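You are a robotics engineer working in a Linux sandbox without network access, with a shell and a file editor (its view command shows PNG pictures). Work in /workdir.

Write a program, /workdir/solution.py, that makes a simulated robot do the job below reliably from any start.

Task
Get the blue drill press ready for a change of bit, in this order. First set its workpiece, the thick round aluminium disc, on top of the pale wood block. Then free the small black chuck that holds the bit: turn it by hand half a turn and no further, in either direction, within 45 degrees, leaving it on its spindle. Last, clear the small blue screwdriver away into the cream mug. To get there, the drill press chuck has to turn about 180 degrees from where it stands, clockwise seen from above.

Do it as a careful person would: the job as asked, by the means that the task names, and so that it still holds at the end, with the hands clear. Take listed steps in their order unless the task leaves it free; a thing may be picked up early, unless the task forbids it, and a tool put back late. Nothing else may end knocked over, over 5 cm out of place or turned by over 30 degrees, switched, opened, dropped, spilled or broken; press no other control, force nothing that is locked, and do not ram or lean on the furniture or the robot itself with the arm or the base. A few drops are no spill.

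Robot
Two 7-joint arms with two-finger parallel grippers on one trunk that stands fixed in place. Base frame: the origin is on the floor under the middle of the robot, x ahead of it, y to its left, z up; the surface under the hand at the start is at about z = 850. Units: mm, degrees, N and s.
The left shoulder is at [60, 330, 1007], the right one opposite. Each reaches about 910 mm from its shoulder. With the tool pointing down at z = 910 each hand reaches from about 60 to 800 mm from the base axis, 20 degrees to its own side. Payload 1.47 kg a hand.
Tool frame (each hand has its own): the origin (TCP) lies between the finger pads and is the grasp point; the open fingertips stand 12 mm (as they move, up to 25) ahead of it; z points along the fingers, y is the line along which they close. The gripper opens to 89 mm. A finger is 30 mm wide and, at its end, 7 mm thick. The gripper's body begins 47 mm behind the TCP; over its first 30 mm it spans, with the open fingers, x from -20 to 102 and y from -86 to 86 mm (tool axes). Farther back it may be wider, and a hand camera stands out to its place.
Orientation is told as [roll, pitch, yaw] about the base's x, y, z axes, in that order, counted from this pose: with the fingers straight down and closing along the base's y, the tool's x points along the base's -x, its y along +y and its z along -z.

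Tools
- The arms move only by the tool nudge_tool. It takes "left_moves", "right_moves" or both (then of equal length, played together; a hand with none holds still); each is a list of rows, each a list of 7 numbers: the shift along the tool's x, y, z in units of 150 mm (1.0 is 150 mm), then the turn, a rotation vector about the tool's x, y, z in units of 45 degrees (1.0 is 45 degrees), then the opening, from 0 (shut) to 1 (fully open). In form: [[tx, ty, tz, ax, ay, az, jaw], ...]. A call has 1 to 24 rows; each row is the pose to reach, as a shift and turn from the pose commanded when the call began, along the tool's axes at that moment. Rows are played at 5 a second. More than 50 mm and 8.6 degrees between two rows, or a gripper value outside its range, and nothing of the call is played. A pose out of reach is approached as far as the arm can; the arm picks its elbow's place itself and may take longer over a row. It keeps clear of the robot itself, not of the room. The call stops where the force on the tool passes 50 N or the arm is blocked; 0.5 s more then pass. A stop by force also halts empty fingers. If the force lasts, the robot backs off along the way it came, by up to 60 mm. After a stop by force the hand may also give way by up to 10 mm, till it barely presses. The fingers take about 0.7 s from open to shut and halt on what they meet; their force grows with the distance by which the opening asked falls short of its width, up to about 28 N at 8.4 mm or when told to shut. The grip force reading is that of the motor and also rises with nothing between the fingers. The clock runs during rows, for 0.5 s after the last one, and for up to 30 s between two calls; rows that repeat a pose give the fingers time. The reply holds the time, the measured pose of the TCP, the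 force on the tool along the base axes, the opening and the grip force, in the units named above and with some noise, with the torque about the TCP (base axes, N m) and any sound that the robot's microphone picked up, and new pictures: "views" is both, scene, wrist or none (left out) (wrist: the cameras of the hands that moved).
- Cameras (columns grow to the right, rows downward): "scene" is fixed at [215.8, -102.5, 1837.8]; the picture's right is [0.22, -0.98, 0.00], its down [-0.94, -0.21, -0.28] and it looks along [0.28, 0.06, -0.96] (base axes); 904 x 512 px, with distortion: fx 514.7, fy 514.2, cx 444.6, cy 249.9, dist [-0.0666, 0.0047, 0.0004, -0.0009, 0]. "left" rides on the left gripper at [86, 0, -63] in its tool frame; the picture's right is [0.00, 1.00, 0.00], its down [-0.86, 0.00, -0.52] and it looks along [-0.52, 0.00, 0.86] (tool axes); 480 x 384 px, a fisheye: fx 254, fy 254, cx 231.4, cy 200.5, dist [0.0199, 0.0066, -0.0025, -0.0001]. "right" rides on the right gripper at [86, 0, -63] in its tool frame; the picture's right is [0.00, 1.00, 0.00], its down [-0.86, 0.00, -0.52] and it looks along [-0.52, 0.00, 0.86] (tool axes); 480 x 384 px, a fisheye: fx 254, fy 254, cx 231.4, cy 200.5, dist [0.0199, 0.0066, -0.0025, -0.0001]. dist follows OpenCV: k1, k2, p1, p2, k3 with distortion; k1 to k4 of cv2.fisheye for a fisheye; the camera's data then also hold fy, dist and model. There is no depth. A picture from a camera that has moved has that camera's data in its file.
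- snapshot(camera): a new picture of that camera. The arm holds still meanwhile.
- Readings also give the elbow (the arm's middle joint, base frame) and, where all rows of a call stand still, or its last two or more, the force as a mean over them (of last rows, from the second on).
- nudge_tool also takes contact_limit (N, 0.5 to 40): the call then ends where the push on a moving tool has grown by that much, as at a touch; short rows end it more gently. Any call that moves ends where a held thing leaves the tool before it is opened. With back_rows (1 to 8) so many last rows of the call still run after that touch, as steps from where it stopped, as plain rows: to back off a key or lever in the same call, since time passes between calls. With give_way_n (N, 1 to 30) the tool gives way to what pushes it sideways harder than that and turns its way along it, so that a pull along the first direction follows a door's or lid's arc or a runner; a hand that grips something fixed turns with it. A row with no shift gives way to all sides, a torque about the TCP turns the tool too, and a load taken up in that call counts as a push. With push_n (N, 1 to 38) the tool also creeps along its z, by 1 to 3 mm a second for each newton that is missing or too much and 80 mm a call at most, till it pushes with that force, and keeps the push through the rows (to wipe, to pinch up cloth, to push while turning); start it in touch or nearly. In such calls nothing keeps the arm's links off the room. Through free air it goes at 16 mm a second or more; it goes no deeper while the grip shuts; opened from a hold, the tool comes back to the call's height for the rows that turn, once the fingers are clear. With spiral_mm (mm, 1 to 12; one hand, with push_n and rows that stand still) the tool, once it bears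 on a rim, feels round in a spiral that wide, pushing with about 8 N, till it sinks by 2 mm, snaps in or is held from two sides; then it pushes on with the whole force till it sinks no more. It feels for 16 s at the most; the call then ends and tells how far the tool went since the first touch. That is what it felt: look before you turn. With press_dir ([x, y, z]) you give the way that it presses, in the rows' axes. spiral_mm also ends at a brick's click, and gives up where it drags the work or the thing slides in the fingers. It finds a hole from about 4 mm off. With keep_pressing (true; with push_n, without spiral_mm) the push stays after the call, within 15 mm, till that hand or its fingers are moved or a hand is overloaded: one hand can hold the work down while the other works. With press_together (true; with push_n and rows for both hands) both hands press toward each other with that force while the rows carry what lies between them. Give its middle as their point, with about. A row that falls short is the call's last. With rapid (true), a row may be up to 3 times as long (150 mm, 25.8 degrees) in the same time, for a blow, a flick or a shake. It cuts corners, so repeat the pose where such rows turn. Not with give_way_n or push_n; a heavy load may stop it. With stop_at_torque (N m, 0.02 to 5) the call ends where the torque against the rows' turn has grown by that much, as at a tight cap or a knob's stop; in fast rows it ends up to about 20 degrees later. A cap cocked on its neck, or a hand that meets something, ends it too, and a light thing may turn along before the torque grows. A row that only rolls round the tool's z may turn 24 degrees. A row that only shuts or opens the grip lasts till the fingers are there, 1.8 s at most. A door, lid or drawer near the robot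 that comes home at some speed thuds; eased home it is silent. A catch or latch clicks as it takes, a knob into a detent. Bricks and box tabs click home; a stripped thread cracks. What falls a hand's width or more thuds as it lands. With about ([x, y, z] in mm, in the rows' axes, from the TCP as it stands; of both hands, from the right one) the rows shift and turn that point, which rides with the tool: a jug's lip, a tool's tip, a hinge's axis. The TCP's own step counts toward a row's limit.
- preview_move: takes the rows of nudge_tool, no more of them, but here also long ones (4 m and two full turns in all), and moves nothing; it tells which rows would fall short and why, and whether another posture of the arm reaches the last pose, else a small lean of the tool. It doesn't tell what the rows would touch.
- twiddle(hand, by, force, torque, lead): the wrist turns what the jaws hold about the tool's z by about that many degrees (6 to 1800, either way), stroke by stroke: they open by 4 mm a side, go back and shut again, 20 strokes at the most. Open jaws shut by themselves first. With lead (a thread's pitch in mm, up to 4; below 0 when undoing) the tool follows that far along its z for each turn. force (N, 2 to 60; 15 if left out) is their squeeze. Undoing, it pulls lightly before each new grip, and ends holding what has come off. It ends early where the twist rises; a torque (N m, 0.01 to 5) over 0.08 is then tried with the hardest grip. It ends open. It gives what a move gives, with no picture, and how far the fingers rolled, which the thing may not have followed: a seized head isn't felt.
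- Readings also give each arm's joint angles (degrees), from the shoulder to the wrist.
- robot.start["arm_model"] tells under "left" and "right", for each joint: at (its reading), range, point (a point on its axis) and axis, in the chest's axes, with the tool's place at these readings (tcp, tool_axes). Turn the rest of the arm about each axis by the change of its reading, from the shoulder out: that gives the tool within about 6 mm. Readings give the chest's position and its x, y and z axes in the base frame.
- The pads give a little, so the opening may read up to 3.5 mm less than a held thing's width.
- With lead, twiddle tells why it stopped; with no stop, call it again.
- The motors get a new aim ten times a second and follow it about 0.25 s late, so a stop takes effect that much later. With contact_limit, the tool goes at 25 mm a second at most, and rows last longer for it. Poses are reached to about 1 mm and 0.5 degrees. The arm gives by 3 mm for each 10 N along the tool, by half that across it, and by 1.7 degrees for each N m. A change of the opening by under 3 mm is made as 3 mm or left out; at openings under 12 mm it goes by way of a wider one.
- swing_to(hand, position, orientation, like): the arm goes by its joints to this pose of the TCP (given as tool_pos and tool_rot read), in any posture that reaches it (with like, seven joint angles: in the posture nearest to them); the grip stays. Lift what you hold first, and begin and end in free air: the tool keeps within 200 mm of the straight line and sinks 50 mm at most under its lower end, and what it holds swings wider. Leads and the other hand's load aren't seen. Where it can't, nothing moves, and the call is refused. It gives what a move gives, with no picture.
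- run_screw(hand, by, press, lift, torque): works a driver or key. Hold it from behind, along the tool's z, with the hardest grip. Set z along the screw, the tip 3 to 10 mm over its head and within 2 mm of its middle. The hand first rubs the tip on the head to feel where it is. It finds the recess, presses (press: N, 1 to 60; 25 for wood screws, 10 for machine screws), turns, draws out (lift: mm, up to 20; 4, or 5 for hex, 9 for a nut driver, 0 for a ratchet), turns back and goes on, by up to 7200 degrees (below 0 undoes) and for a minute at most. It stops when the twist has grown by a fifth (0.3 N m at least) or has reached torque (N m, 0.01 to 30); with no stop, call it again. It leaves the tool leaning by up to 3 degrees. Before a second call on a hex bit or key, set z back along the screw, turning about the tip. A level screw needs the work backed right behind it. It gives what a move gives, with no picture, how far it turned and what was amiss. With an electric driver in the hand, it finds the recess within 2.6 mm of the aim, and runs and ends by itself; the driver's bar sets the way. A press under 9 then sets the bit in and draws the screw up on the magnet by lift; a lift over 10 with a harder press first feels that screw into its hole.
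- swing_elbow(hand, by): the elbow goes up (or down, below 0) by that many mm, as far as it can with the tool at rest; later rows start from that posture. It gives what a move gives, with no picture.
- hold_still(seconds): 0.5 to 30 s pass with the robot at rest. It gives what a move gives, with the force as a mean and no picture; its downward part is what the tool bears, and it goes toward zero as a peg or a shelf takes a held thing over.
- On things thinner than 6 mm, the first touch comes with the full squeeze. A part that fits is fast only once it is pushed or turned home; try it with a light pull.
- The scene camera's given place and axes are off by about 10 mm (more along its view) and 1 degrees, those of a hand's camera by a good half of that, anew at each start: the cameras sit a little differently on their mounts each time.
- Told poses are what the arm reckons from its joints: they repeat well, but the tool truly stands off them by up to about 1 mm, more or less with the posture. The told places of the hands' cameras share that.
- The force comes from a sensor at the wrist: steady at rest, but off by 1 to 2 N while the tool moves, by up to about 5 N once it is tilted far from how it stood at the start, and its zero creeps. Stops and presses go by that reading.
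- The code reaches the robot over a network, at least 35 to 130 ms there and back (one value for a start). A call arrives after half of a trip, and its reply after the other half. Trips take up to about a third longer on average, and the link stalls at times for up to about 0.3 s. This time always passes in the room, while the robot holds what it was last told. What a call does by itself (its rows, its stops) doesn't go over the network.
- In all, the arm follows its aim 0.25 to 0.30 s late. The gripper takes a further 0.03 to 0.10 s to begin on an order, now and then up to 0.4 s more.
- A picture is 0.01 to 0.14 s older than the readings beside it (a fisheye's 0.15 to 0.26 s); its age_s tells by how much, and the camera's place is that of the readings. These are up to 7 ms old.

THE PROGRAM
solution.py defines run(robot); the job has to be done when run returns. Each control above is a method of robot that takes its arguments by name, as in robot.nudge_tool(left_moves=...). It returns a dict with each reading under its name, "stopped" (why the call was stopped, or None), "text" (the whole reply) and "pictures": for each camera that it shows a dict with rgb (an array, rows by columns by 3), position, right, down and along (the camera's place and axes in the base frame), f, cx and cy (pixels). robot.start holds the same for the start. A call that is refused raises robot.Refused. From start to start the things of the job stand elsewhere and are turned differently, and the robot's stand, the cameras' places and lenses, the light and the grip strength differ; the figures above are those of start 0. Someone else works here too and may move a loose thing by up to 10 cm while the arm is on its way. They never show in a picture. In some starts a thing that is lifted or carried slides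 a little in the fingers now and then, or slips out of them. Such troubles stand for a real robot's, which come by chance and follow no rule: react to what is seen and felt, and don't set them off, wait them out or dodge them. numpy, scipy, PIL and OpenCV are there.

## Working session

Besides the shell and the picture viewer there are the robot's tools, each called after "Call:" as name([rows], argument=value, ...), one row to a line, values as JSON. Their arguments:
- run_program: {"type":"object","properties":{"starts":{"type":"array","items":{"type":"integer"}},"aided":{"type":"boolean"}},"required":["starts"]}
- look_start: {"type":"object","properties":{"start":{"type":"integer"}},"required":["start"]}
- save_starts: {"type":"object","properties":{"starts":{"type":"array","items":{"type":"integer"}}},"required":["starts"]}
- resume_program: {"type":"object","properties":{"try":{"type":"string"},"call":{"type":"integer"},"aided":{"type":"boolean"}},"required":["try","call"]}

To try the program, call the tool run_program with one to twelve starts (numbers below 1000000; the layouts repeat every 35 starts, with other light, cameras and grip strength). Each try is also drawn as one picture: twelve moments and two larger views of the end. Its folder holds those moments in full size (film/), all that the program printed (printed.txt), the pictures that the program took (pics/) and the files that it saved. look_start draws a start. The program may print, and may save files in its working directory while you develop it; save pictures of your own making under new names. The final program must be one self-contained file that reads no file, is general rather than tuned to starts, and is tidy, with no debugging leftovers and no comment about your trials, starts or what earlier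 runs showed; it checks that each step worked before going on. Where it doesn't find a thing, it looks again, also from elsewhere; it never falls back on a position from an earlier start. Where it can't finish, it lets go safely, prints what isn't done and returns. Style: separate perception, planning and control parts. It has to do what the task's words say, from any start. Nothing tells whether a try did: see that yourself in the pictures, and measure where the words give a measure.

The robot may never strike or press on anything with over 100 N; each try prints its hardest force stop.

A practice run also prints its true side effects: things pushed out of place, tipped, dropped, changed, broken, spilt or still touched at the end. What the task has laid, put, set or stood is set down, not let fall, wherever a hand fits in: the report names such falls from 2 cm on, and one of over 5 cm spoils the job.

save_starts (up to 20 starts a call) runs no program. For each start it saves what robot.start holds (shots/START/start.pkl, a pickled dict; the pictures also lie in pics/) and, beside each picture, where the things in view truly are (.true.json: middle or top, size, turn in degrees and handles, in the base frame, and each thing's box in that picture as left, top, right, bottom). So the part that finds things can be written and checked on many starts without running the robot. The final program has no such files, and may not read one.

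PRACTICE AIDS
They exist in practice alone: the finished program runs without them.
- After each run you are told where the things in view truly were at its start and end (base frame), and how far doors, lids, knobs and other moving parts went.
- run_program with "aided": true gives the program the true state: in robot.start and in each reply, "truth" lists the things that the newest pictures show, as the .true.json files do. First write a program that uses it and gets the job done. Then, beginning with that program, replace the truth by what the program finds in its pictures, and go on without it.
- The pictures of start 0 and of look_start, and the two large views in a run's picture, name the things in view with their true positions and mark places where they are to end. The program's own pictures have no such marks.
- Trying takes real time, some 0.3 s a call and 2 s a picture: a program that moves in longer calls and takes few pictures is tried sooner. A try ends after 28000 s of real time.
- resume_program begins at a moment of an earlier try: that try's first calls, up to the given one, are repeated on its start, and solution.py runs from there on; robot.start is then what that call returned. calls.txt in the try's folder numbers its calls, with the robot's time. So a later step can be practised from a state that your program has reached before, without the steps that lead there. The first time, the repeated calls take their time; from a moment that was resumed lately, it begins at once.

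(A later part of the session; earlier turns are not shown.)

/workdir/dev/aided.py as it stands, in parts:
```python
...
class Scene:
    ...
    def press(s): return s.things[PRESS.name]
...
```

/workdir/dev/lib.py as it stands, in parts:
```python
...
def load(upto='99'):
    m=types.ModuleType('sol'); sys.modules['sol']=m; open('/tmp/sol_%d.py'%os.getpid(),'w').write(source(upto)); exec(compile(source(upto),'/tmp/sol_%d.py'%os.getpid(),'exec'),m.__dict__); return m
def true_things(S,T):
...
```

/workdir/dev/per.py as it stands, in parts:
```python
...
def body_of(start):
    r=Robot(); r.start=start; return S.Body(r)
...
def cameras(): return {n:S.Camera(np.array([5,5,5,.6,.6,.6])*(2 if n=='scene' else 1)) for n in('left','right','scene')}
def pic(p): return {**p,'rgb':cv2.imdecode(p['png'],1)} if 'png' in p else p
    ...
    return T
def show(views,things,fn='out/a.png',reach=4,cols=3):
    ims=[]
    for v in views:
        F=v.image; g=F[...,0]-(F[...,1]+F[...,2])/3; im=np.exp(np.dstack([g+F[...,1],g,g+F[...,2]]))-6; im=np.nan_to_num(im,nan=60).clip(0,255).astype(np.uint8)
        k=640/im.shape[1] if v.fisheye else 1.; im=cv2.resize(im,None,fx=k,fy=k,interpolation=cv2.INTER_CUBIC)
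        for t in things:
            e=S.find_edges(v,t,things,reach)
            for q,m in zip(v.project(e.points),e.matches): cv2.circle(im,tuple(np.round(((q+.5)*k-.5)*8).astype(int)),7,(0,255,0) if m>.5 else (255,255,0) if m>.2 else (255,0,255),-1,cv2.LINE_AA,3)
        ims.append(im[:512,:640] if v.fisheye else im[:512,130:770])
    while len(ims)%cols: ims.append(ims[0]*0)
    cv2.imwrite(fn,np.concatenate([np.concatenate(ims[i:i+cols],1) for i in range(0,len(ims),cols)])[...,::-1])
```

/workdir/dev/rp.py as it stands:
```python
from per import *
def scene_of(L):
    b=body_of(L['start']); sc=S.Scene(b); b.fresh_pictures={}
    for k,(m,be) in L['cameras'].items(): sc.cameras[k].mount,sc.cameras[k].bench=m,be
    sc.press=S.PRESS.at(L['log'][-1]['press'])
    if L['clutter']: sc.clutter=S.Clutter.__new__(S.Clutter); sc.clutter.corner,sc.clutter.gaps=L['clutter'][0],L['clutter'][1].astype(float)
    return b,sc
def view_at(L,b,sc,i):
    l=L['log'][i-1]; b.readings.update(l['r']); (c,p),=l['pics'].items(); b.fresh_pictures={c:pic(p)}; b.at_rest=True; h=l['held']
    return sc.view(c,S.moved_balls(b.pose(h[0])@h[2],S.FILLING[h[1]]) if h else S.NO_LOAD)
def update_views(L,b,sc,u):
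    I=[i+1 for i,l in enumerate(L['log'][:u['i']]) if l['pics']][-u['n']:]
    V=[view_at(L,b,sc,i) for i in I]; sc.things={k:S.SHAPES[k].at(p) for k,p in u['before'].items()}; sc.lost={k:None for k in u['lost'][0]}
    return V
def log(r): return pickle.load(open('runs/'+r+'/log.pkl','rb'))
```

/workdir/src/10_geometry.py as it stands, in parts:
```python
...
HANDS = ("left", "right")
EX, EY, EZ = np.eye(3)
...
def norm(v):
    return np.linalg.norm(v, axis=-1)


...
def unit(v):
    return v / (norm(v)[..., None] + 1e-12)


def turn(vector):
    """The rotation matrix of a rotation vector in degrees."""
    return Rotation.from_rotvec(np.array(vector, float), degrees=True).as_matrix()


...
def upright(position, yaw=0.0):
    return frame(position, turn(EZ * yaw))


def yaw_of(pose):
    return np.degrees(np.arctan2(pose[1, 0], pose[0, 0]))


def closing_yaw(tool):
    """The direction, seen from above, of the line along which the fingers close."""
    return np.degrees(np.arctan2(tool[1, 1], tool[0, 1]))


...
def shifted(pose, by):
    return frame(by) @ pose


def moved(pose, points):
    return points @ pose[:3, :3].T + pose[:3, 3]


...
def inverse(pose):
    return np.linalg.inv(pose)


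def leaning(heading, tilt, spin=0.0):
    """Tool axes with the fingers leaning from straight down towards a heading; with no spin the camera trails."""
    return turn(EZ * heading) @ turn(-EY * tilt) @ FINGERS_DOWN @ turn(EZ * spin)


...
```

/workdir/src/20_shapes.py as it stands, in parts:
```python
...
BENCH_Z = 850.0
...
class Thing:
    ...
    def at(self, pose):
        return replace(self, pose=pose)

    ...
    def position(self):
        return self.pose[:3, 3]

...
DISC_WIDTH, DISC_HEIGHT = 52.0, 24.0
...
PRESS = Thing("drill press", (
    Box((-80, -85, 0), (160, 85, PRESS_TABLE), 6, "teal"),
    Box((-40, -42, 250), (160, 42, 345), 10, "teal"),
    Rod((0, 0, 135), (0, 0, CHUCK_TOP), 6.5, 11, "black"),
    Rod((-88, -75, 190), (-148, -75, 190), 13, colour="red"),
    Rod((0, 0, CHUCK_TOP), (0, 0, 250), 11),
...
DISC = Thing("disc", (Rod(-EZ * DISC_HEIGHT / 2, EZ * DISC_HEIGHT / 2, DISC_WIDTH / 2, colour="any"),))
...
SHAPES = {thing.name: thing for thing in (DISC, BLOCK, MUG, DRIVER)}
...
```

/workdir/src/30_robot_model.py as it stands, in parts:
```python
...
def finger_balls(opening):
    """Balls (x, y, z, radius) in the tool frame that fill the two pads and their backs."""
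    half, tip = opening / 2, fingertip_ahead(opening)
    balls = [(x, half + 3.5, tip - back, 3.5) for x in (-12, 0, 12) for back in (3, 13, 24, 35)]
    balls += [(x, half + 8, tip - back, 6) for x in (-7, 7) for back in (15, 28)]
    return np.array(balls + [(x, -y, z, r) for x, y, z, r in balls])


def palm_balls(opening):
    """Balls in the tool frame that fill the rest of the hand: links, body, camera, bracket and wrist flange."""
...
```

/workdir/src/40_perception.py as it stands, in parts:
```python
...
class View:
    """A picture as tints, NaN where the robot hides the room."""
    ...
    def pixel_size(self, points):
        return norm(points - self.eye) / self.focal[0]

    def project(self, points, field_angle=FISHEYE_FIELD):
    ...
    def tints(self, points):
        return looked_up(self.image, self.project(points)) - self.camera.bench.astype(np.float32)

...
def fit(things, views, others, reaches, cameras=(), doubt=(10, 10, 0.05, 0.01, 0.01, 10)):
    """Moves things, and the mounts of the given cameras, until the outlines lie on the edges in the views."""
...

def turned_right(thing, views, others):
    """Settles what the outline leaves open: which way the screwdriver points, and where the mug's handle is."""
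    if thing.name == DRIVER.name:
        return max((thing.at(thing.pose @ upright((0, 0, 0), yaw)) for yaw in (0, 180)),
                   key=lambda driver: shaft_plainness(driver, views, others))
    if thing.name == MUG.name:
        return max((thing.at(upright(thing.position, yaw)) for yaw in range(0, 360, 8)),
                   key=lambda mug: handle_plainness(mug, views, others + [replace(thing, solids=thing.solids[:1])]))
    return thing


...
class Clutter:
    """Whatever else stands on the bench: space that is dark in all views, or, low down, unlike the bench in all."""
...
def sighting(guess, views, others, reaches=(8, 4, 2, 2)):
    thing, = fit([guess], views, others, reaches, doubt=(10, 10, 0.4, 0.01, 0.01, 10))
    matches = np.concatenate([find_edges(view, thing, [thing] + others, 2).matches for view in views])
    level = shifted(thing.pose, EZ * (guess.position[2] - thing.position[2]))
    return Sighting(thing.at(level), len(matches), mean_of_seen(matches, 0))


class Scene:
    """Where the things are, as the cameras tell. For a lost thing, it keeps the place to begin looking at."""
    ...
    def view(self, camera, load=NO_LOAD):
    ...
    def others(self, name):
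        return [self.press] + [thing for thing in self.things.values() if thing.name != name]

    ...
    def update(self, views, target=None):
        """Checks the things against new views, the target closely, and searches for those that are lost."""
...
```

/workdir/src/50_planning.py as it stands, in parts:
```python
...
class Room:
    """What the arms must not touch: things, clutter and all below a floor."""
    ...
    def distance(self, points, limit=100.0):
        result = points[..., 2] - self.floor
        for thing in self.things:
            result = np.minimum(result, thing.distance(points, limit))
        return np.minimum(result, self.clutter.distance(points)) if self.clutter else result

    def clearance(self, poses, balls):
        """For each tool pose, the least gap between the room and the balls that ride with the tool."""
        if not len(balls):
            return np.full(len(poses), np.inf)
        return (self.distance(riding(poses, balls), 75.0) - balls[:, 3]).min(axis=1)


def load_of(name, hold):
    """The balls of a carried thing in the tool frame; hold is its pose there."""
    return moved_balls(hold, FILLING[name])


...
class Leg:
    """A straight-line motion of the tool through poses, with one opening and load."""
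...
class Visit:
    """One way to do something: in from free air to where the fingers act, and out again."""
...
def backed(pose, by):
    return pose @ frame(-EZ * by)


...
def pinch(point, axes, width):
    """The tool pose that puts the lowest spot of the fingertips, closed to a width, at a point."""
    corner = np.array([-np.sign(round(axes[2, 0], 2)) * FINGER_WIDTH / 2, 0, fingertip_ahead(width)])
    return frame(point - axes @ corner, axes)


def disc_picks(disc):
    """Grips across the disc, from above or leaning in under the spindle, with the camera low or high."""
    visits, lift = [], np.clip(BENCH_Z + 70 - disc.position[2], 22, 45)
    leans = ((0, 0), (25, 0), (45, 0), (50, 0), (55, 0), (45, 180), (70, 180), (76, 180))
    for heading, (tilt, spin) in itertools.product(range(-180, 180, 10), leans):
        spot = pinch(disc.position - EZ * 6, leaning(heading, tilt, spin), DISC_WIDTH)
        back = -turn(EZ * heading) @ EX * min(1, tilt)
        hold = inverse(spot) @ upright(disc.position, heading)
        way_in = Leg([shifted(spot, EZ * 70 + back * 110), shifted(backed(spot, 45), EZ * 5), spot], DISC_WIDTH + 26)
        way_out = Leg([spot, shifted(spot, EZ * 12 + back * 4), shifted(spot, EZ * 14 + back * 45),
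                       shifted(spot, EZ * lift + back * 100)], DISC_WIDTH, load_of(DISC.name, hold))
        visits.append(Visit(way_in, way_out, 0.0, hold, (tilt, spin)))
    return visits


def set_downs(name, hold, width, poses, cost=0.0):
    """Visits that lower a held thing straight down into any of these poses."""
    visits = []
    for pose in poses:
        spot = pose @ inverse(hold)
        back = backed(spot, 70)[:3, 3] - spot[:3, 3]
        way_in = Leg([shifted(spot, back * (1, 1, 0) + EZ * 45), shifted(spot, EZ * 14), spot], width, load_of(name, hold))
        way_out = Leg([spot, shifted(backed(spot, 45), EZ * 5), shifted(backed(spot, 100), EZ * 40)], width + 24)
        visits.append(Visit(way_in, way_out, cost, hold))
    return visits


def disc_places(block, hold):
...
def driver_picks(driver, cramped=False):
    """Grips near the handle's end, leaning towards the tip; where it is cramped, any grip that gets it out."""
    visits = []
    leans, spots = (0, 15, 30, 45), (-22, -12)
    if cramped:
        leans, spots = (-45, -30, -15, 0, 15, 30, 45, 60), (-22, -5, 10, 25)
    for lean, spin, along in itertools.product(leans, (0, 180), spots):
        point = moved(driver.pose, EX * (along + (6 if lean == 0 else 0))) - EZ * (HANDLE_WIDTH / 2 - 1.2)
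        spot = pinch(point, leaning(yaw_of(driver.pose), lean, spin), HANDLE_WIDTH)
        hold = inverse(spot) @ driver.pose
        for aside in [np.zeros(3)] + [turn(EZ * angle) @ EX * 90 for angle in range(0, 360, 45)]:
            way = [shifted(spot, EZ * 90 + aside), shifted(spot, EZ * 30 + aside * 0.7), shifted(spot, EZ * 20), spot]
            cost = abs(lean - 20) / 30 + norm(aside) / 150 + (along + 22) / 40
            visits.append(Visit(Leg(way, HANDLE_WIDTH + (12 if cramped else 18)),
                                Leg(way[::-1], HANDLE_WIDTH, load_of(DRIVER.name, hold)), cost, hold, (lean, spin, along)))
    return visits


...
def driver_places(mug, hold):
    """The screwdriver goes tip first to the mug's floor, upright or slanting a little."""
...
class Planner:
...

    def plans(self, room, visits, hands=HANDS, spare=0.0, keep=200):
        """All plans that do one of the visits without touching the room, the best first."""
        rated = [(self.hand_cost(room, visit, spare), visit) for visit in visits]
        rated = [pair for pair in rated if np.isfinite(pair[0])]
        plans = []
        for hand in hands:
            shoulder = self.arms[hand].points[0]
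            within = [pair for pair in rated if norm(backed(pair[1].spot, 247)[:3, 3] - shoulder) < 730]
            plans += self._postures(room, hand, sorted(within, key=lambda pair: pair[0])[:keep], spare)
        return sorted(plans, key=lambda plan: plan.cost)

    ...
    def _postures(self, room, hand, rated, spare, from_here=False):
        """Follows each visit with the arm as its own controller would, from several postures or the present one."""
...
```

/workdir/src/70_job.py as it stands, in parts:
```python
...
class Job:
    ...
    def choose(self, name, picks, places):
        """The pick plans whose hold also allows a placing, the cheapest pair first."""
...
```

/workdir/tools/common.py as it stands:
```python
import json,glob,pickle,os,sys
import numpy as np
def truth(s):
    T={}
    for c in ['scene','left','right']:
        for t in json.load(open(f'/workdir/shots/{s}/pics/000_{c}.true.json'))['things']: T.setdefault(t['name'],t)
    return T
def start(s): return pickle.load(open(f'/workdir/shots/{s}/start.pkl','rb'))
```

```bash
cd /workdir; export OMP_NUM_THREADS=1; cat > dev/feas.py <<'EOF'
# planning feasibility for things at random other places: feas.py what count seed runs...
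from lib import *; import time,cv2
np.set_printoptions(precision=0,suppress=True,linewidth=220)
S=load('99')
class Robot: pass
def job_of(r,step='move_disc'):
    L=pickle.load(open('runs/'+r+'/log.pkl','rb')); rb=Robot(); rb.start=L['start']; J=S.Job(rb); sc=J.scene
    l=[l for l in L['log'] if step in l['stack']][0]; J.body.readings.update(l['r']); sc.press=S.PRESS.at(l['press'])
    sc.things={k:S.SHAPES[k].at(p) for k,p in l['things'].items()}
    sc.clutter=S.Clutter.__new__(S.Clutter); sc.clutter.corner,sc.clutter.gaps=L['clutter'][0],L['clutter'][1].astype(float)
    return J
def pts(name):
    if name=='disc': return np.array([(26*np.cos(a),26*np.sin(a),z) for a in np.arange(16)*np.pi/8 for z in(-7,10)]+[(0,0,0)])
    if name=='screwdriver': return np.array([(x,y*(5.5 if x<35 else 1.5),0) for x in np.linspace(-34,85,20) for y in(-1,1)])
    if name=='block': return np.array([(x,y,20) for x in np.linspace(-80,80,17) for y in(-30,0,30)])
    if name=='mug': return np.array([(39*np.cos(a),39*np.sin(a),z) for a in np.arange(16)*np.pi/8 for z in(10,30,90)]+[(75,0,30)])
def settle(J,name,pose):
    sc=J.scene; base={'disc':12,'screwdriver':5.5}.get(name,0); xy=pose[:2,3]; level=0
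    if name in('disc','screwdriver'):
        for t,h in((sc.press,35),(sc.things['block'],43)):
            if t.distance(np.array([[*xy,875.]]))[0]<-3: level=h
    pose=pose.copy(); pose[2,3]=850+level+base
    room=S.Room(sc.others(name),sc.clutter,0)
    rel=pose[:3,3]-sc.press.position
    if rel[0]<-330 or rel[0]>110: return None
    return pose if room.distance(S.moved(pose,pts(name))).min()>0.5 else None
def plans_for(J,what):
    sc=J.scene
    if what in('disc','path','block'): return J.choose('disc',S.disc_picks(sc.things['disc']),lambda hold:S.disc_places(sc.things['block'],hold))
    p=J.choose('screwdriver',S.driver_picks(sc.things['screwdriver']),lambda hold:S.driver_places(sc.things['mug'],hold))
    if not p and J.planner.plans(J.room('screwdriver'),S.driver_picks(sc.things['screwdriver'],True)): return 'cramped'
    return p
if __name__=='__main__':
    what,count,seed=sys.argv[1],int(sys.argv[2]),int(sys.argv[3]); R=np.random.default_rng(seed); tot=bad=cr=0; fails=[]
    for r in sys.argv[4:]:
        r=os.path.basename(r); J=job_of(r,'move_disc' if what in('disc','path','block') else 'stow_driver'); sc=J.scene; T=dict(sc.things)
        name={'path':'disc','dpath':'screwdriver'}.get(what,what); n=0
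        while n<count:
            sc.things=dict(T); a=R.uniform(0,6.3); d=np.array([np.cos(a),np.sin(a),0])
            if what=='path': P=S.shifted(T['disc'].pose,(T['block'].position-T['disc'].position)*R.uniform(0,1)+d*R.uniform(0,70))
            elif what=='dpath': P=S.upright(T[name].position+(T['mug'].position-T[name].position)*R.uniform(0,1)+d*R.uniform(0,70),R.uniform(0,360))
            else: P=S.shifted(T[name].pose,d*R.uniform(30,100))
            P=settle(J,name,P)
            if P is None: continue
            n+=1; tot+=1; sc.things[name]=T[name].at(P); p=plans_for(J,what)
            if p=='cramped': cr+=1
            elif not p:
                bad+=1; print(r,what,'rel',P[:3,3]-sc.press.position,round(S.yaw_of(P)),'press',sc.press.position[:2],'gaps',{k.name[:5]:round(k.distance(S.moved(P,pts(name)),99.).min()) for k in sc.others(name)},'cl',round(sc.clutter.distance(S.moved(P,pts(name))).min()),flush=True); fails.append((r,name,P))
    print(what,'total',tot,'bad',bad,'cramped',cr); pickle.dump(fails,open(f'out/fails_{what}.pkl','wb'))
EOF
R=$(ls -d runs/01[345]* | grep -v start13$); (time python3 dev/feas.py disc 5 0 $R > out/f_disc.txt 2>&1 &  time python3 dev/feas.py path 5 0 $R > out/f_path.txt 2>&1; wait) 2>&1 | grep real; cat out/f_disc.txt out/f_path.txt
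```

```text
real	5m4.090s
real	5m27.781s
013_start32 disc rel [28.  8. 47.] 0 press [ 790. -131.] gaps {'drill': 2, 'block': 99, 'mug': 99, 'screw': 99} cl 205
013_start34 disc rel [52. 60. 47.] 0 press [890. -28.] gaps {'drill': 2, 'block': 99, 'mug': 67, 'screw': 99} cl 155
014_start39 disc rel [89.  9. 47.] 0 press [ 791. -131.] gaps {'drill': 2, 'block': 99, 'mug': 99, 'screw': 99} cl 198
014_start40 disc rel [78. 21. 47.] 0 press [ 790. -130.] gaps {'drill': 2, 'block': 99, 'mug': 99, 'screw': 99} cl 185
015_start10 disc rel [83.  3. 47.] 0 press [690. -29.] gaps {'drill': 2, 'block': 99, 'mug': 99, 'screw': 99} cl 211
015_start21 disc rel [73. 31. 47.] 0 press [ 639. -129.] gaps {'drill': 2, 'block': 99, 'mug': 85, 'screw': 99} cl 77
015_start21 disc rel [48. 30. 47.] 0 press [ 639. -129.] gaps {'drill': 2, 'block': 99, 'mug': 74, 'screw': 99} cl 77
015_start25 disc rel [ 32. -19.  47.] 0 press [839. -81.] gaps {'drill': 2, 'block': 99, 'mug': 99, 'screw': 99} cl 235
015_start25 disc rel [30. 15. 47.] 0 press [839. -81.] gaps {'drill': 2, 'block': 99, 'mug': 99, 'screw': 99} cl 200
disc total 110 bad 9 cramped 0
013_start32 path rel [-181.  -34.   12.] 0 press [ 790. -131.] gaps {'drill': 74, 'block': 14, 'mug': 99, 'screw': 99} cl 220
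013_start33 path rel [-122.  -84.   12.] 0 press [ 691. -130.] gaps {'drill': 16, 'block': 47, 'mug': 99, 'screw': 99} cl 258
013_start33 path rel [-146.  -81.   12.] 0 press [ 691. -130.] gaps {'drill': 39, 'block': 24, 'mug': 99, 'screw': 99} cl 258
013_start34 path rel [-126.  -55.   12.] 0 press [890. -28.] gaps {'drill': 20, 'block': 81, 'mug': 99, 'screw': 99} cl 230
013_start34 path rel [-206.  -68.   12.] 0 press [890. -28.] gaps {'drill': 99, 'block': 2, 'mug': 99, 'screw': 99} cl 260
014_start41 path rel [-138.  -45.   12.] 0 press [ 639. -179.] gaps {'drill': 32, 'block': 1, 'mug': 99, 'screw': 99} cl 222
014_start41 path rel [-146.  -28.   12.] 0 press [ 639. -179.] gaps {'drill': 40, 'block': 1, 'mug': 99, 'screw': 99} cl 206
014_start42 path rel [-112.  -57.   12.] 0 press [ 639. -180.] gaps {'drill': 5, 'block': 95, 'mug': 99, 'screw': 99} cl 231
014_start43 path rel [ -83. -113.   12.] 0 press [740. -81.] gaps {'drill': 5, 'block': 58, 'mug': 99, 'screw': 99} cl 288
014_start44 path rel [-118.  -79.   12.] 0 press [641. -78.] gaps {'drill': 12, 'block': 73, 'mug': 99, 'screw': 99} cl 254
014_start45 path rel [ -64. -138.   12.] 0 press [690. -30.] gaps {'drill': 14, 'block': 16, 'mug': 99, 'screw': 99} cl 314
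015_start25 path rel [-116.  -70.   12.] 0 press [839. -81.] gaps {'drill': 10, 'block': 99, 'mug': 99, 'screw': 24} cl 260
015_start25 path rel [-110.  -68.   12.] 0 press [839. -81.] gaps {'drill': 4, 'block': 99, 'mug': 99, 'screw': 29} cl 258
015_start8 path rel [ -94. -118.   12.] 0 press [740. -81.] gaps {'drill': 12, 'block': 51, 'mug': 99, 'screw': 99} cl 292
015_start8 path rel [-99. -98.  12.] 0 press [740. -81.] gaps {'drill': 1, 'block': 67, 'mug': 99, 'screw': 99} cl 272
path total 110 bad 15 cramped 0
```

```bash
cd /workdir; export OMP_NUM_THREADS=1; grep -n "load -= min" src/50_planning.py; cat > dev/k2.py <<'EOF'
from lib import *
np.set_printoptions(precision=0,suppress=True,linewidth=220)
S=load('29')
for r in ['010_start1','010_start8','011_start9','012_start27','012_start21','012_start23','012_start25']:
    L=pickle.load(open('runs/'+r+'/log.pkl','rb')); T=true_things(S,truth(int(r.split('start')[1]))); p=T['drill press'].position; last=None; out=[]
    for i,l in enumerate(L['log']):
        t=[t for t in l['r'].get('truth',[]) if 'paperw' in t['name']]
        if t and not l['held']:
            c=np.array(t[0]['centre'])-p
            if last is None or np.linalg.norm(c-last)>4: out.append(f"{i+1}:{c} t{t[0].get('tilt')}")
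            last=c
    print(r,p[:2],'block',T['block'].position-p,*out)
EOF
python3 dev/k2.py
```

```text
262:                load -= min(load[0], 0)
010_start1 [ 790. -130.] block [-163. -130.    0.] 1:[ 0.  0. 47.] t0 60:[-30.  -1.  47.] t0 83:[-163. -128.   55.] t0
010_start8 [740. -80.] block [-151. -211.    0.] 1:[ 0.  0. 47.] t0 67:[-235.   91.   12.] t0 82:[-288. -159.   12.] t180 89:[-230. -108.   12.] t180 113:[-152. -209.   55.] t180
011_start9 [640. -80.] block [-299. -107.    0.] 1:[ 0.  0. 47.] t0 59:[30.  1. 47.] t0 90:[-299. -107.   55.] t0
012_start27 [ 790. -130.] block [-145. -106.    0.] 1:[ 0.  0. 47.] t0 59:[-30.  -1.  47.] t0 76:[-131.   11.   12.] t0 104:[-131. -120.   55.] t0
012_start21 [ 640. -130.] block [-311. -145.    0.] 1:[ 0.  0. 47.] t0 65:[-51.  19.  51.] t0 90:[-311. -146.   55.] t0
012_start23 [690. -30.] block [-331.   31.    0.] 1:[ 0.  0. 47.] t0 62:[-34.  13.  49.] t5 87:[-332.   32.   55.] t0
012_start25 [840. -80.] block [-288. -190.    0.] 1:[ 0.  0. 47.] t0 64:[-193.   36.   12.] t180 78:[-220.   52.   12.] t180 103:[-280. -103.   55.] t180
```

```bash
cd /workdir; export OMP_NUM_THREADS=1; cat > dev/k3.py <<'EOF'
from feas import *
import collections
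seen=set()
for r in sorted(glob.glob('runs/01[345]*')):
    r=os.path.basename(r); J=job_of(r); sc=J.scene; key=tuple((sc.press.position[:2]/50).round())
    if key in seen: continue
    seen.add(key); T=sc.things['disc']; out=[]
    for d in((30,0,0),(-30,0,0),(40,0,0)):
        sc.things['disc']=T.at(S.shifted(T.pose,d)); p=plans_for(J,'disc'); out.append((len(p),p and (p[0].hand,p[0].visit.kind,round(S.closing_yaw(p[0].visit.spot)-90))))
    print(r,sc.press.position[:2],out,flush=True)
EOF
timeout 560 python3 dev/k3.py
```

```text
013_start32 [ 790. -131.] [(7, ('right', (76, 180), -100)), (221, ('right', (45, 0), -30)), (0, [])]
013_start33 [ 691. -130.] [(21, ('right', (70, 180), -90)), (289, ('right', (45, 0), -40)), (14, ('right', (70, 180), -100))]
013_start34 [890. -28.] [(0, []), (78, ('right', (55, 0), 0)), (0, [])]
014_start37 [640.  20.] [(21, ('right', (70, 180), -90)), (252, ('right', (50, 0), -20)), (14, ('right', (70, 180), -100))]
014_start38 [ 640. -130.] [(22, ('right', (70, 180), -90)), (287, ('right', (45, 0), -40)), (14, ('right', (70, 180), -100))]
014_start41 [ 639. -179.] [(21, ('right', (70, 180), -90)), (212, ('right', (45, 0), -40)), (21, ('right', (70, 180), -100))]
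014_start43 [740. -81.] [(7, ('right', (70, 180), -90)), (256, ('right', (45, 0), -30)), (13, ('right', (70, 180), -100))]
014_start44 [641. -78.] [(23, ('right', (70, 180), -90)), (303, ('right', (45, 0), -30)), (14, ('right', (70, 180), -100))]
014_start45 [690. -30.] [(21, ('right', (70, 180), -90)), (278, ('right', (45, 0), -30)), (14, ('right', (70, 180), -100))]
014_start46 [690. -80.] [(21, ('right', (70, 180), -90)), (247, ('right', (45, 0), -30)), (14, ('right', (70, 180), -100))]
015_start25 [839. -81.] [(0, []), (194, ('right', (45, 0), -20)), (0, [])]
```

```bash
cd /workdir; export OMP_NUM_THREADS=1; cat > dev/k4.py <<'EOF'
from feas import *
import itertools
J=job_of('013_start34'); sc=J.scene; room=J.room('disc'); P=sc.press.position
for dx in (30,41):
  c=P+(dx,0,47); print('dx',dx)
  for depth,back in ((6,0),(2,0),(6,5),(2,4),(-1,0)):
    K=list(itertools.product(range(-60,91,10),range(0,91,3),(0,180)))
    sp=np.array([S.pinch(c-S.EZ*depth-S.turn(S.EZ*h)@S.EX*back,S.leaning(h,t,s),52) for h,t,s in K])
    g=np.minimum(room.clearance(sp,S.palm_balls(66)),room.clearance(sp,S.palm_balls(52))); f=np.minimum(room.clearance(sp,S.finger_balls(66)),room.clearance(sp,S.finger_balls(52)))
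    out={}
    for k,a,b in zip(K,g,f):
        if b>-.5 and a>out.get(k[0],(1,))[0]: out[k[0]]=(round(a),k[1],k[2])
    print(depth,back,' '.join(f'{h}:{v[0]}@{v[1]}/{v[2]}' for h,v in out.items()))
EOF
timeout 560 python3 dev/k4.py
```

```text
dx 30
6 0 70:6@60/180 80:12@75/180 90:19@69/180
2 0 70:6@60/0 80:11@63/180 90:19@72/180
6 5 -20:2@69/180 -10:1@54/0 0:3@54/0 70:9@57/0 80:13@54/0 90:19@69/180
2 4 -20:3@69/180 -10:2@72/180 0:3@54/0 60:1@57/0 70:8@60/0 80:13@81/180 90:19@75/180
-1 0 -20:1@72/180 70:3@84/180 80:11@81/180 90:19@72/180
dx 41
6 0 60:3@69/180 70:11@69/180 80:17@69/180 90:8@81/180
2 0 60:2@69/180 70:9@72/180 80:17@72/180 90:8@84/180
6 5 60:5@63/180 70:11@66/180 80:20@66/180 90:8@81/180
2 4 60:2@66/180 70:11@66/180 80:19@72/180 90:8@84/180
-1 0 70:7@78/180 80:17@72/180 90:8@84/180
```

```bash
cd /workdir; export OMP_NUM_THREADS=1; python3 - <<'EOF'
p='src/50_planning.py'; s=open(p).read()
old=s[s.index("def disc_picks(disc):"):s.index("def set_downs(")]
new='''def ways_down(spot):
    """Ways from free air down to a spot, straight or from aside, each with its cost."""
    return [([shifted(spot, EZ * 90 + aside), shifted(spot, EZ * 30 + aside * 0.7), shifted(spot, EZ * 20), spot], norm(aside) / 150)
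            for aside in [np.zeros(3)] + [turn(EZ * angle) @ EX * 90 for angle in range(0, 360, 45)]]


def disc_picks(disc, room, cramped=False):
    """Grips across the disc, from above or leaning in under the spindle, with the camera low or high.

    Where it is cramped, there are more leans and ways, and the fingers may stop short of the disc's middle."""
    visits, lift = [], np.clip(BENCH_Z + 70 - disc.position[2], 22, 45)
    leans, shorts, opening = ((0, 0), (25, 0), (45, 0), (50, 0), (55, 0), (45, 180), (70, 180), (76, 180)), [0], DISC_WIDTH + 26
    if cramped:
        leans, shorts, opening = list(itertools.product((0, 15, 30, 45, 54, 62, 70), (0, 180))), (0, 6, 12), DISC_WIDTH + 14
    for heading, (tilt, spin) in itertools.product(range(-180, 180, 10), leans):
        back = -turn(EZ * heading) @ EX * min(1, tilt)
        spots = np.array([pinch(disc.position - EZ * 6 + back * short, leaning(heading, tilt, spin), DISC_WIDTH) for short in shorts])
        for spot, short in list(itertools.compress(zip(spots, shorts), room.clearance(spots, palm_balls(opening)) > 4))[:2]:
            hold = inverse(spot) @ upright(disc.position, heading)
            ways = [([shifted(spot, EZ * 70 + back * 110), shifted(backed(spot, 45), EZ * 5), spot],
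                     [spot, shifted(spot, EZ * 12 + back * 4), shifted(spot, EZ * 14 + back * 45), shifted(spot, EZ * lift + back * 100)], 0)]
            if cramped:
                ways += [(way, way[::-1], cost) for way, cost in ways_down(spot)]
            visits += [Visit(Leg(way_in, opening), Leg(way_out, DISC_WIDTH, load_of(DISC.name, hold)), cost + short, hold, (tilt, spin, short))
                       for way_in, way_out, cost in ways]
    return visits


'''
s=s.replace(old,new)
s=s.replace('''        for aside in [np.zeros(3)] + [turn(EZ * angle) @ EX * 90 for angle in range(0, 360, 45)]:
            way = [shifted(spot, EZ * 90 + aside), shifted(spot, EZ * 30 + aside * 0.7), shifted(spot, EZ * 20), spot]
            cost = abs(lean - 20) / 30 + norm(aside) / 150 + (along + 22) / 40
''','''        for way, cost in ways_down(spot):
            cost += abs(lean - 20) / 30 + (along + 22) / 40
''')
s=s.replace('''            plans += self._postures(room, hand, sorted(within, key=lambda pair: pair[0])[:keep], spare)
''','''            batches = itertools.batched(sorted(within, key=lambda pair: pair[0]), 200)
            plans += next(filter(None, (self._postures(room, hand, batch, spare) for batch in batches)), [])
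''').replace("hands=HANDS, spare=0.0, keep=200):","hands=HANDS, spare=0.0):")
open(p,'w').write(s)
p='dev/feas.py'; s=open(p).read()
s=s.replace("""    if what in('disc','path','block'): return J.choose('disc',S.disc_picks(sc.things['disc']),lambda hold:S.disc_places(sc.things['block'],hold))
""","""    if what in('disc','path','block'):
        for cramped in(False,True):
            if p:=J.choose('disc',S.disc_picks(sc.things['disc'],J.room('disc'),cramped),lambda hold:S.disc_places(sc.things['block'],hold)): return p
        return p
""")
open(p,'w').write(s)
EOF
cat > dev/k5.py <<'EOF'
from feas import *
for r,name,P in pickle.load(open(f'out/fails_{sys.argv[1]}.pkl','rb')):
    J=job_of(r,'move_disc' if name in('disc','block') else 'stow_driver'); sc=J.scene; sc.things[name]=sc.things[name].at(P); t=time.time(); p=plans_for(J,sys.argv[1])
    print(r,P[:3,3]-sc.press.position,sc.press.position[0].round(),p if p=='cramped' else (len(p),p and (p[0].hand,p[0].visit.kind,round(S.closing_yaw(p[0].visit.spot)-90),round(p[0].cost,1))),f'{time.time()-t:.0f}s',flush=True)
EOF
(timeout 560 python3 dev/k5.py disc > out/1.txt 2>&1 & timeout 560 python3 dev/k5.py path > out/2.txt 2>&1; wait); cat out/1.txt out/2.txt
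```

```text
013_start32 [28.  8. 47.] 790.0 (92, ('right', (62, 180, 6), -220, np.float64(18.0))) 5s
013_start34 [52. 60. 47.] 890.0 (0, []) 1s
014_start39 [89.  9. 47.] 791.0 (7, ('right', (70, 180, 12), -120, np.float64(25.5))) 1s
014_start40 [78. 21. 47.] 790.0 (0, []) 1s
015_start10 [83.  3. 47.] 690.0 (47, ('right', (62, 180, 6), -120, np.float64(16.4))) 3s
015_start21 [73. 31. 47.] 639.0 (0, []) 1s
015_start21 [48. 30. 47.] 639.0 (16, ('left', (30, 180, 0), -250, np.float64(12.2))) 3s
015_start25 [ 32. -19.  47.] 839.0 (0, []) 2s
015_start25 [30. 15. 47.] 839.0 (62, ('left', (70, 180, 6), -230, np.float64(16.7))) 5s
013_start32 [-181.  -34.   12.] 790.0 (405, ('right', (15, 180, 0), -180, np.float64(7.9))) 7s
013_start33 [-122.  -84.   12.] 691.0 (296, ('right', (54, 180, 0), -100, np.float64(9.7))) 5s
013_start33 [-146.  -81.   12.] 691.0 (689, ('left', (62, 180, 0), -260, np.float64(8.4))) 6s
013_start34 [-126.  -55.   12.] 890.0 (532, ('left', (54, 180, 0), -240, np.float64(8.2))) 7s
013_start34 [-206.  -68.   12.] 890.0 (532, ('right', (15, 180, 0), -140, np.float64(7.8))) 9s
014_start41 [-138.  -45.   12.] 639.0 (19, ('left', (30, 180, 0), -160, np.float64(11.4))) 2s
014_start41 [-146.  -28.   12.] 639.0 (29, ('left', (30, 0, 0), 20, np.float64(15.4))) 4s
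014_start42 [-112.  -57.   12.] 639.0 (413, ('right', (62, 180, 0), -220, np.float64(8.3))) 6s
014_start43 [ -83. -113.   12.] 740.0 (104, ('right', (15, 180, 0), -120, np.float64(14.8))) 6s
014_start44 [-118.  -79.   12.] 641.0 (774, ('right', (62, 180, 0), -110, np.float64(7.7))) 6s
014_start45 [ -64. -138.   12.] 690.0 (525, ('right', (15, 0, 0), 50, np.float64(8.1))) 6s
015_start25 [-116.  -70.   12.] 839.0 (526, ('right', (62, 180, 0), -230, np.float64(8.6))) 6s
015_start25 [-110.  -68.   12.] 839.0 (166, ('right', (62, 180, 0), -210, np.float64(10.7))) 5s
015_start8 [ -94. -118.   12.] 740.0 (113, ('left', (45, 180, 0), -170, np.float64(11.2))) 6s
015_start8 [-99. -98.  12.] 740.0 (66, ('left', (62, 180, 0), -170, np.float64(12.6))) 4s
```

```bash
cd /workdir; export OMP_NUM_THREADS=1; python3 - <<'EOF'
p='src/50_planning.py'; s=open(p).read()
s=s.replace('''            batches = itertools.batched(sorted(within, key=lambda pair: pair[0]), 200)
''','''            within.sort(key=lambda pair: pair[0])
            batches = (within[first:first + 200] for first in range(0, len(within), 200))
''')
open(p,'w').write(s)
EOF
cat > dev/k3.py <<'EOF'
from feas import *
seen=set()
for r in sorted(glob.glob('runs/01[345]*')):
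    r=os.path.basename(r); J=job_of(r); sc=J.scene
    if sc.press.position[0]<780: continue
    T=sc.things['disc']; out=[]
    for d in((30,0,0),(32,2,0),(41,-3,0)):
        sc.things['disc']=T.at(S.shifted(T.pose,d)); p=plans_for(J,'disc'); out.append((len(p),p and (p[0].hand,p[0].visit.kind,round(S.closing_yaw(p[0].visit.spot)-90))))
    print(r,sc.press.position[:2],out,flush=True)
EOF
timeout 560 python3 dev/k3.py; python3 - <<'EOF'
import sys; sys.path.insert(0,'dev')
from lib import *
import collections
print(sorted(collections.Counter(tuple(np.round(np.array(truth(n)['drill press chuck']['centre'][:2])/10).astype(int).tolist()) if 'drill press chuck' in truth(n) else (0,0) for n in range(35)).items()))
EOF
```

```text
013_start32 [ 790. -131.] [(7, ('right', (76, 180, 0), -100)), (57, ('left', (62, 180, 6), -230)), (0, [])]
013_start34 [890. -28.] [(5, ('right', (70, 180, 12), -180)), (5, ('right', (70, 180, 12), -180)), (0, [])]
014_start36 [ 789. -131.] [(14, ('right', (76, 180, 0), -100)), (121, ('left', (62, 180, 6), -240)), (0, [])]
014_start39 [ 791. -131.] [(14, ('left', (70, 180, 0), -240)), (67, ('left', (62, 180, 6), -230)), (0, [])]
014_start40 [ 790. -130.] [(7, ('right', (76, 180, 0), -100)), (36, ('right', (70, 180, 6), -100)), (0, [])]
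015_start1 [ 790. -130.] [(13, ('right', (76, 180, 0), -100)), (114, ('left', (62, 180, 6), -240)), (0, [])]
015_start25 [839. -81.] [(69, ('right', (54, 0, 12), -10)), (75, ('left', (62, 180, 12), -230)), (0, [])]
015_start27 [ 790. -131.] [(7, ('right', (76, 180, 0), -100)), (87, ('left', (62, 180, 6), -230)), (0, [])]
[((64, -18), 3), ((64, -13), 3), ((64, -8), 1), ((64, 2), 4), ((69, -13), 4), ((69, -8), 1), ((69, -3), 2), ((74, -18), 1), ((74, -8), 3), ((74, 2), 3), ((79, -13), 5), ((79, -3), 1), ((84, -8), 3), ((89, -3), 1)]
```

```bash
cd /workdir; export OMP_NUM_THREADS=1; cat > dev/k6.py <<'EOF'
from per import *
def crops(r,maxn=8):
    L=pickle.load(open('runs/'+r+'/log.pkl','rb')); b=body_of(L['start']); sc=S.Scene(b); out=[]; last=None
    for i,l in enumerate(L['log']):
        t=[t for t in l['r'].get('truth',[]) if 'paperw' in t['name']]
        if t: last=t[0]
        for c,p in l['pics'].items():
            if c=='scene' or l['held'] or not t: continue
            p=pic(p); v=S.View(sc.cameras[c],p,np.zeros((0,4))); P=np.array(last['centre']); q=v.project(P); d=np.linalg.norm(P-v.eye)
            if d<330 and 30<q[0]<450 and 30<q[1]<354:
                k=100/(42/v.pixel_size(P)); im=cv2.warpAffine(p['rgb'],np.array([[k,0,100-k*q[0]],[0,k,100-k*q[1]]]),(200,200),flags=cv2.INTER_CUBIC)
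                cv2.putText(im,f"{r[4:]}:{i+1} t{last.get('tilt')} {d:.0f}",(2,12),0,.42,(255,255,0),1); out.append(im)
    return out[:maxn]
ims=[x for r in sys.argv[1:] for x in crops(r)]
while len(ims)%7: ims.append(ims[0]*0)
cv2.imwrite('out/a.png',np.concatenate([np.concatenate(ims[i:i+7],1) for i in range(0,len(ims),7)])[...,::-1])
EOF
python3 dev/k6.py 012_start25 010_start8 012_start27 012_start21 012_start23
```

```text
(no output)
```

View /workdir/out/a.png

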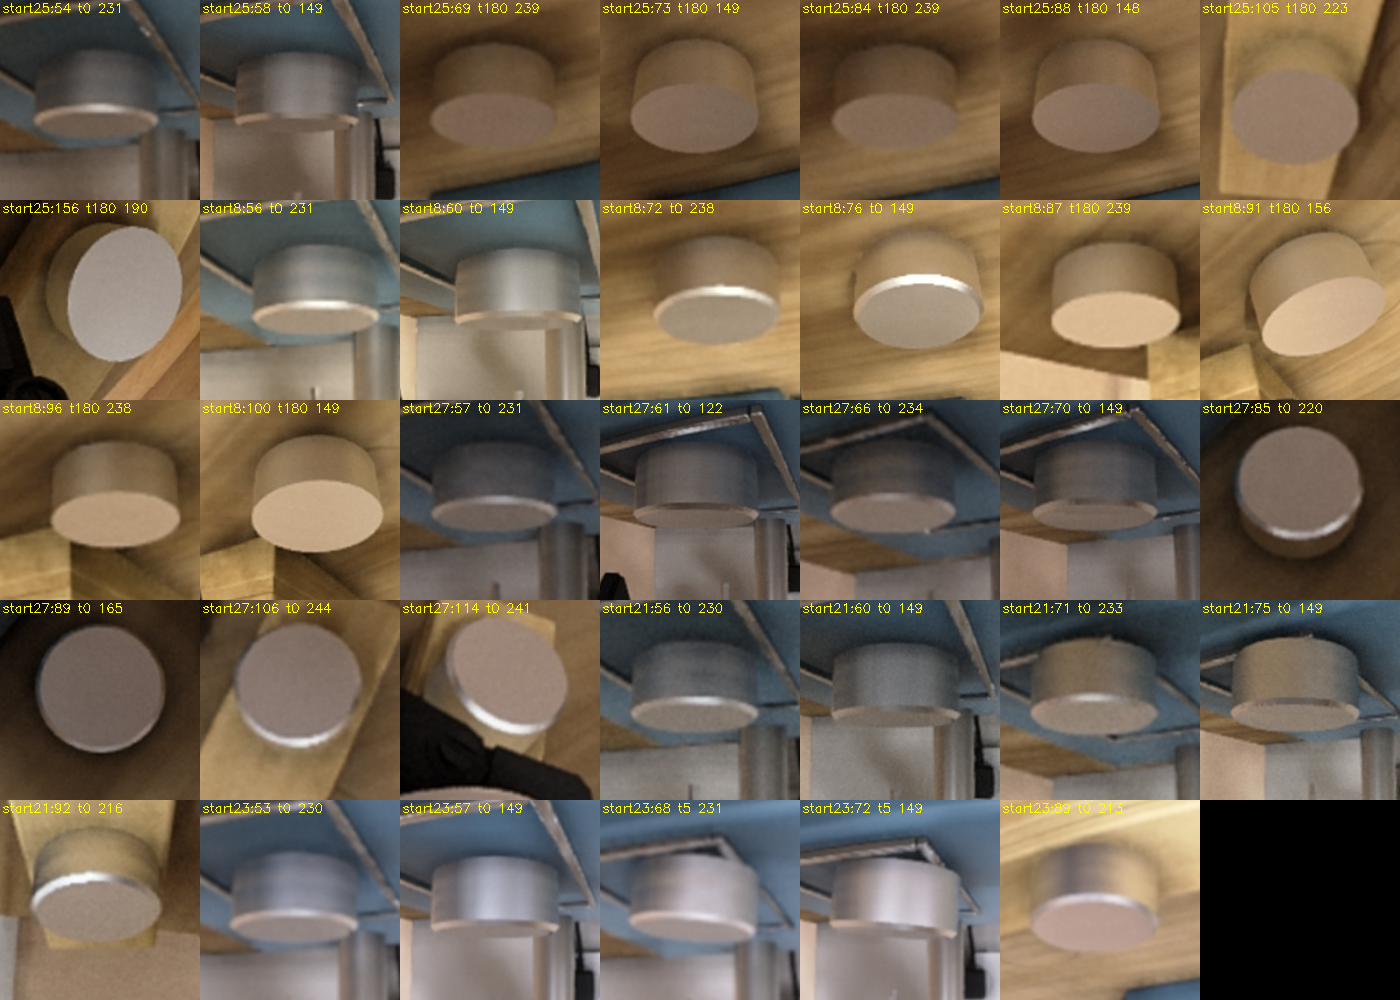

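```bash
cd /workdir; export OMP_NUM_THREADS=1; python3 - <<'EOF'
p='src/40_perception.py'; s=open(p).read()
s=s.replace('''def turned_right(''','''def chamfer_gleam(disc, view):
    """How much the near side of the disc's upper rim outshines both face and flank; only its top face is chamfered."""
    towards = unit((view.eye - disc.position) * (1, 1, 0))
    radial = turn(EZ * np.linspace(-70, 70, 20)[:, None]) @ towards
    profile = [(18, 0), (23.5, 0), (24.3, 0.8), (25.2, 1.7), (26, 2.5), (26, 3.5), (26, 8)]
    points = np.array([disc.position + radial * radius + EZ * (DISC_HEIGHT / 2 - down) for radius, down in profile])
    light = view.tints(points)[..., 0]
    gleam = np.nan_to_num(light[1:-1].max(axis=0) - light[[0, -1]].max(axis=0))
    return np.sort(gleam)[-5:].mean()


def turned_right(''')
open(p,'w').write(s)
EOF
cat > dev/k7.py <<'EOF'
from per import *
for r in sys.argv[1:]:
    r=os.path.basename(r); L=pickle.load(open('runs/'+r+'/log.pkl','rb')); b=body_of(L['start']); sc=S.Scene(b); out=[]; b.fresh_pictures={}
    for k,(m,be) in L.get('cameras',{}).items(): sc.cameras[k].mount,sc.cameras[k].bench=m,be
    for i,l in enumerate(L['log']):
        t=[t for t in l['r'].get('truth',[]) if 'paperw' in t['name']]
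        for c,p in l['pics'].items():
            if c=='scene' or l['held']: continue
            P=np.array(t[0]['centre']) if t else l.get('things',{}).get('disc',np.zeros((4,4)))[:3,3]
            b.readings.update(l['r']); b.fresh_pictures={c:pic(p)}; b.at_rest=True; e=np.linalg.norm(P-p['position'])
            if e>300 or P[2]<850 or 893<P[2]<901: continue
            v=sc.view(c); q=v.project(P)
            if not(30<q[0]<450 and 30<q[1]<354): continue
            D,=S.fit([S.DISC.at(S.upright(P))],[v],[],(8,6,4,2,2),doubt=(10,10,.4,.01,.01,10)); s=S.sighting(D,[v],[])
            if s.points>30: out.append(f"{'F' if t and t[0].get('tilt',0)>90 else ''}{S.chamfer_gleam(s.thing,v):.2f}({e:.0f},{np.degrees(np.arcsin((v.eye-P)[2]/e)):.0f})")
    print(r[4:],*out)
EOF
python3 dev/k7.py runs/010_start8 runs/012_start2[1357] runs/01[345]*
```

```text
start8 0.48(238,28) 0.48(149,36) F0.01(239,28) F0.01(156,34) F0.01(238,28) F0.02(149,36) F0.01(223,51)
start21 0.27(233,19) 0.14(149,16) 0.49(216,32)
start23 0.23(213,28)
start25 F0.02(239,28) F0.01(149,36) F0.01(239,28) F0.01(148,36) F0.01(223,50) F0.02(190,59) F0.01(142,46)
start27 0.45(220,63) 0.21(165,83) 0.50(244,76) 0.34(241,47)
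start32 0.27(212,27)
start33 0.15(213,28)
start34 0.55(239,51)
start35 0.40(214,29) 0.00(206,43)
start36 0.36(212,30)
start37 0.19(212,26) 0.12(252,17)
start38 0.00(212,27)
start39 0.15(213,29)
start40 0.47(212,28) 0.49(245,46) 0.00(246,18)
start41 0.21(212,27)
start42 0.55(213,27)
start43 0.32(211,28)
start44 0.48(214,29)
start45 0.45(213,29)
start46 0.31(211,30)
start1 0.27(212,27)
start10 0.49(213,27)
start13
start21 0.46(212,29)
start25 0.51(213,28) 0.69(236,47)
start27 0.46(212,28)
start8 0.26(213,28)
start9 0.39(212,28)
```

```bash
cd /workdir; export OMP_NUM_THREADS=1; cat > dev/k8.py <<'EOF'
from rp import *
for r in('014_start38','014_start35','014_start40'):
    L=log(r); print(r,[(u['i'],u['target'],u['stack'][:2]) for u in L['up'] if u['stack'][0]=='move_disc'])
EOF
python3 dev/k8.py; I=$(python3 dev/k8.py | head -1 | sed 's/.*\[(\([0-9]*\),.*/\1/'); python3 dev/su.py 014_start38:$I:disc
```

```text
014_start38 [(76, 'disc', ['move_disc', 'persist'])]
014_start35 [(74, 'disc', ['move_disc', 'persist'])]
014_start40 [(77, 'disc', ['move_disc', 'persist'])]
014_start38:76:disc [(array([ 445.2, -334.7,  905. ]), 101, 0.66, array([ 445.8, -335.7,  905. ])), (array([ 445.8, -335.7,  905. ]), 101, 0.66, array([ 445.8, -335.7,  905. ]))] [(14, array([ 445.2, -334.7,  905. ])), (13, array([ 400.2, -254.7,  905. ])), (3, array([ 350.2, -269.7,  905. ]))]
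```

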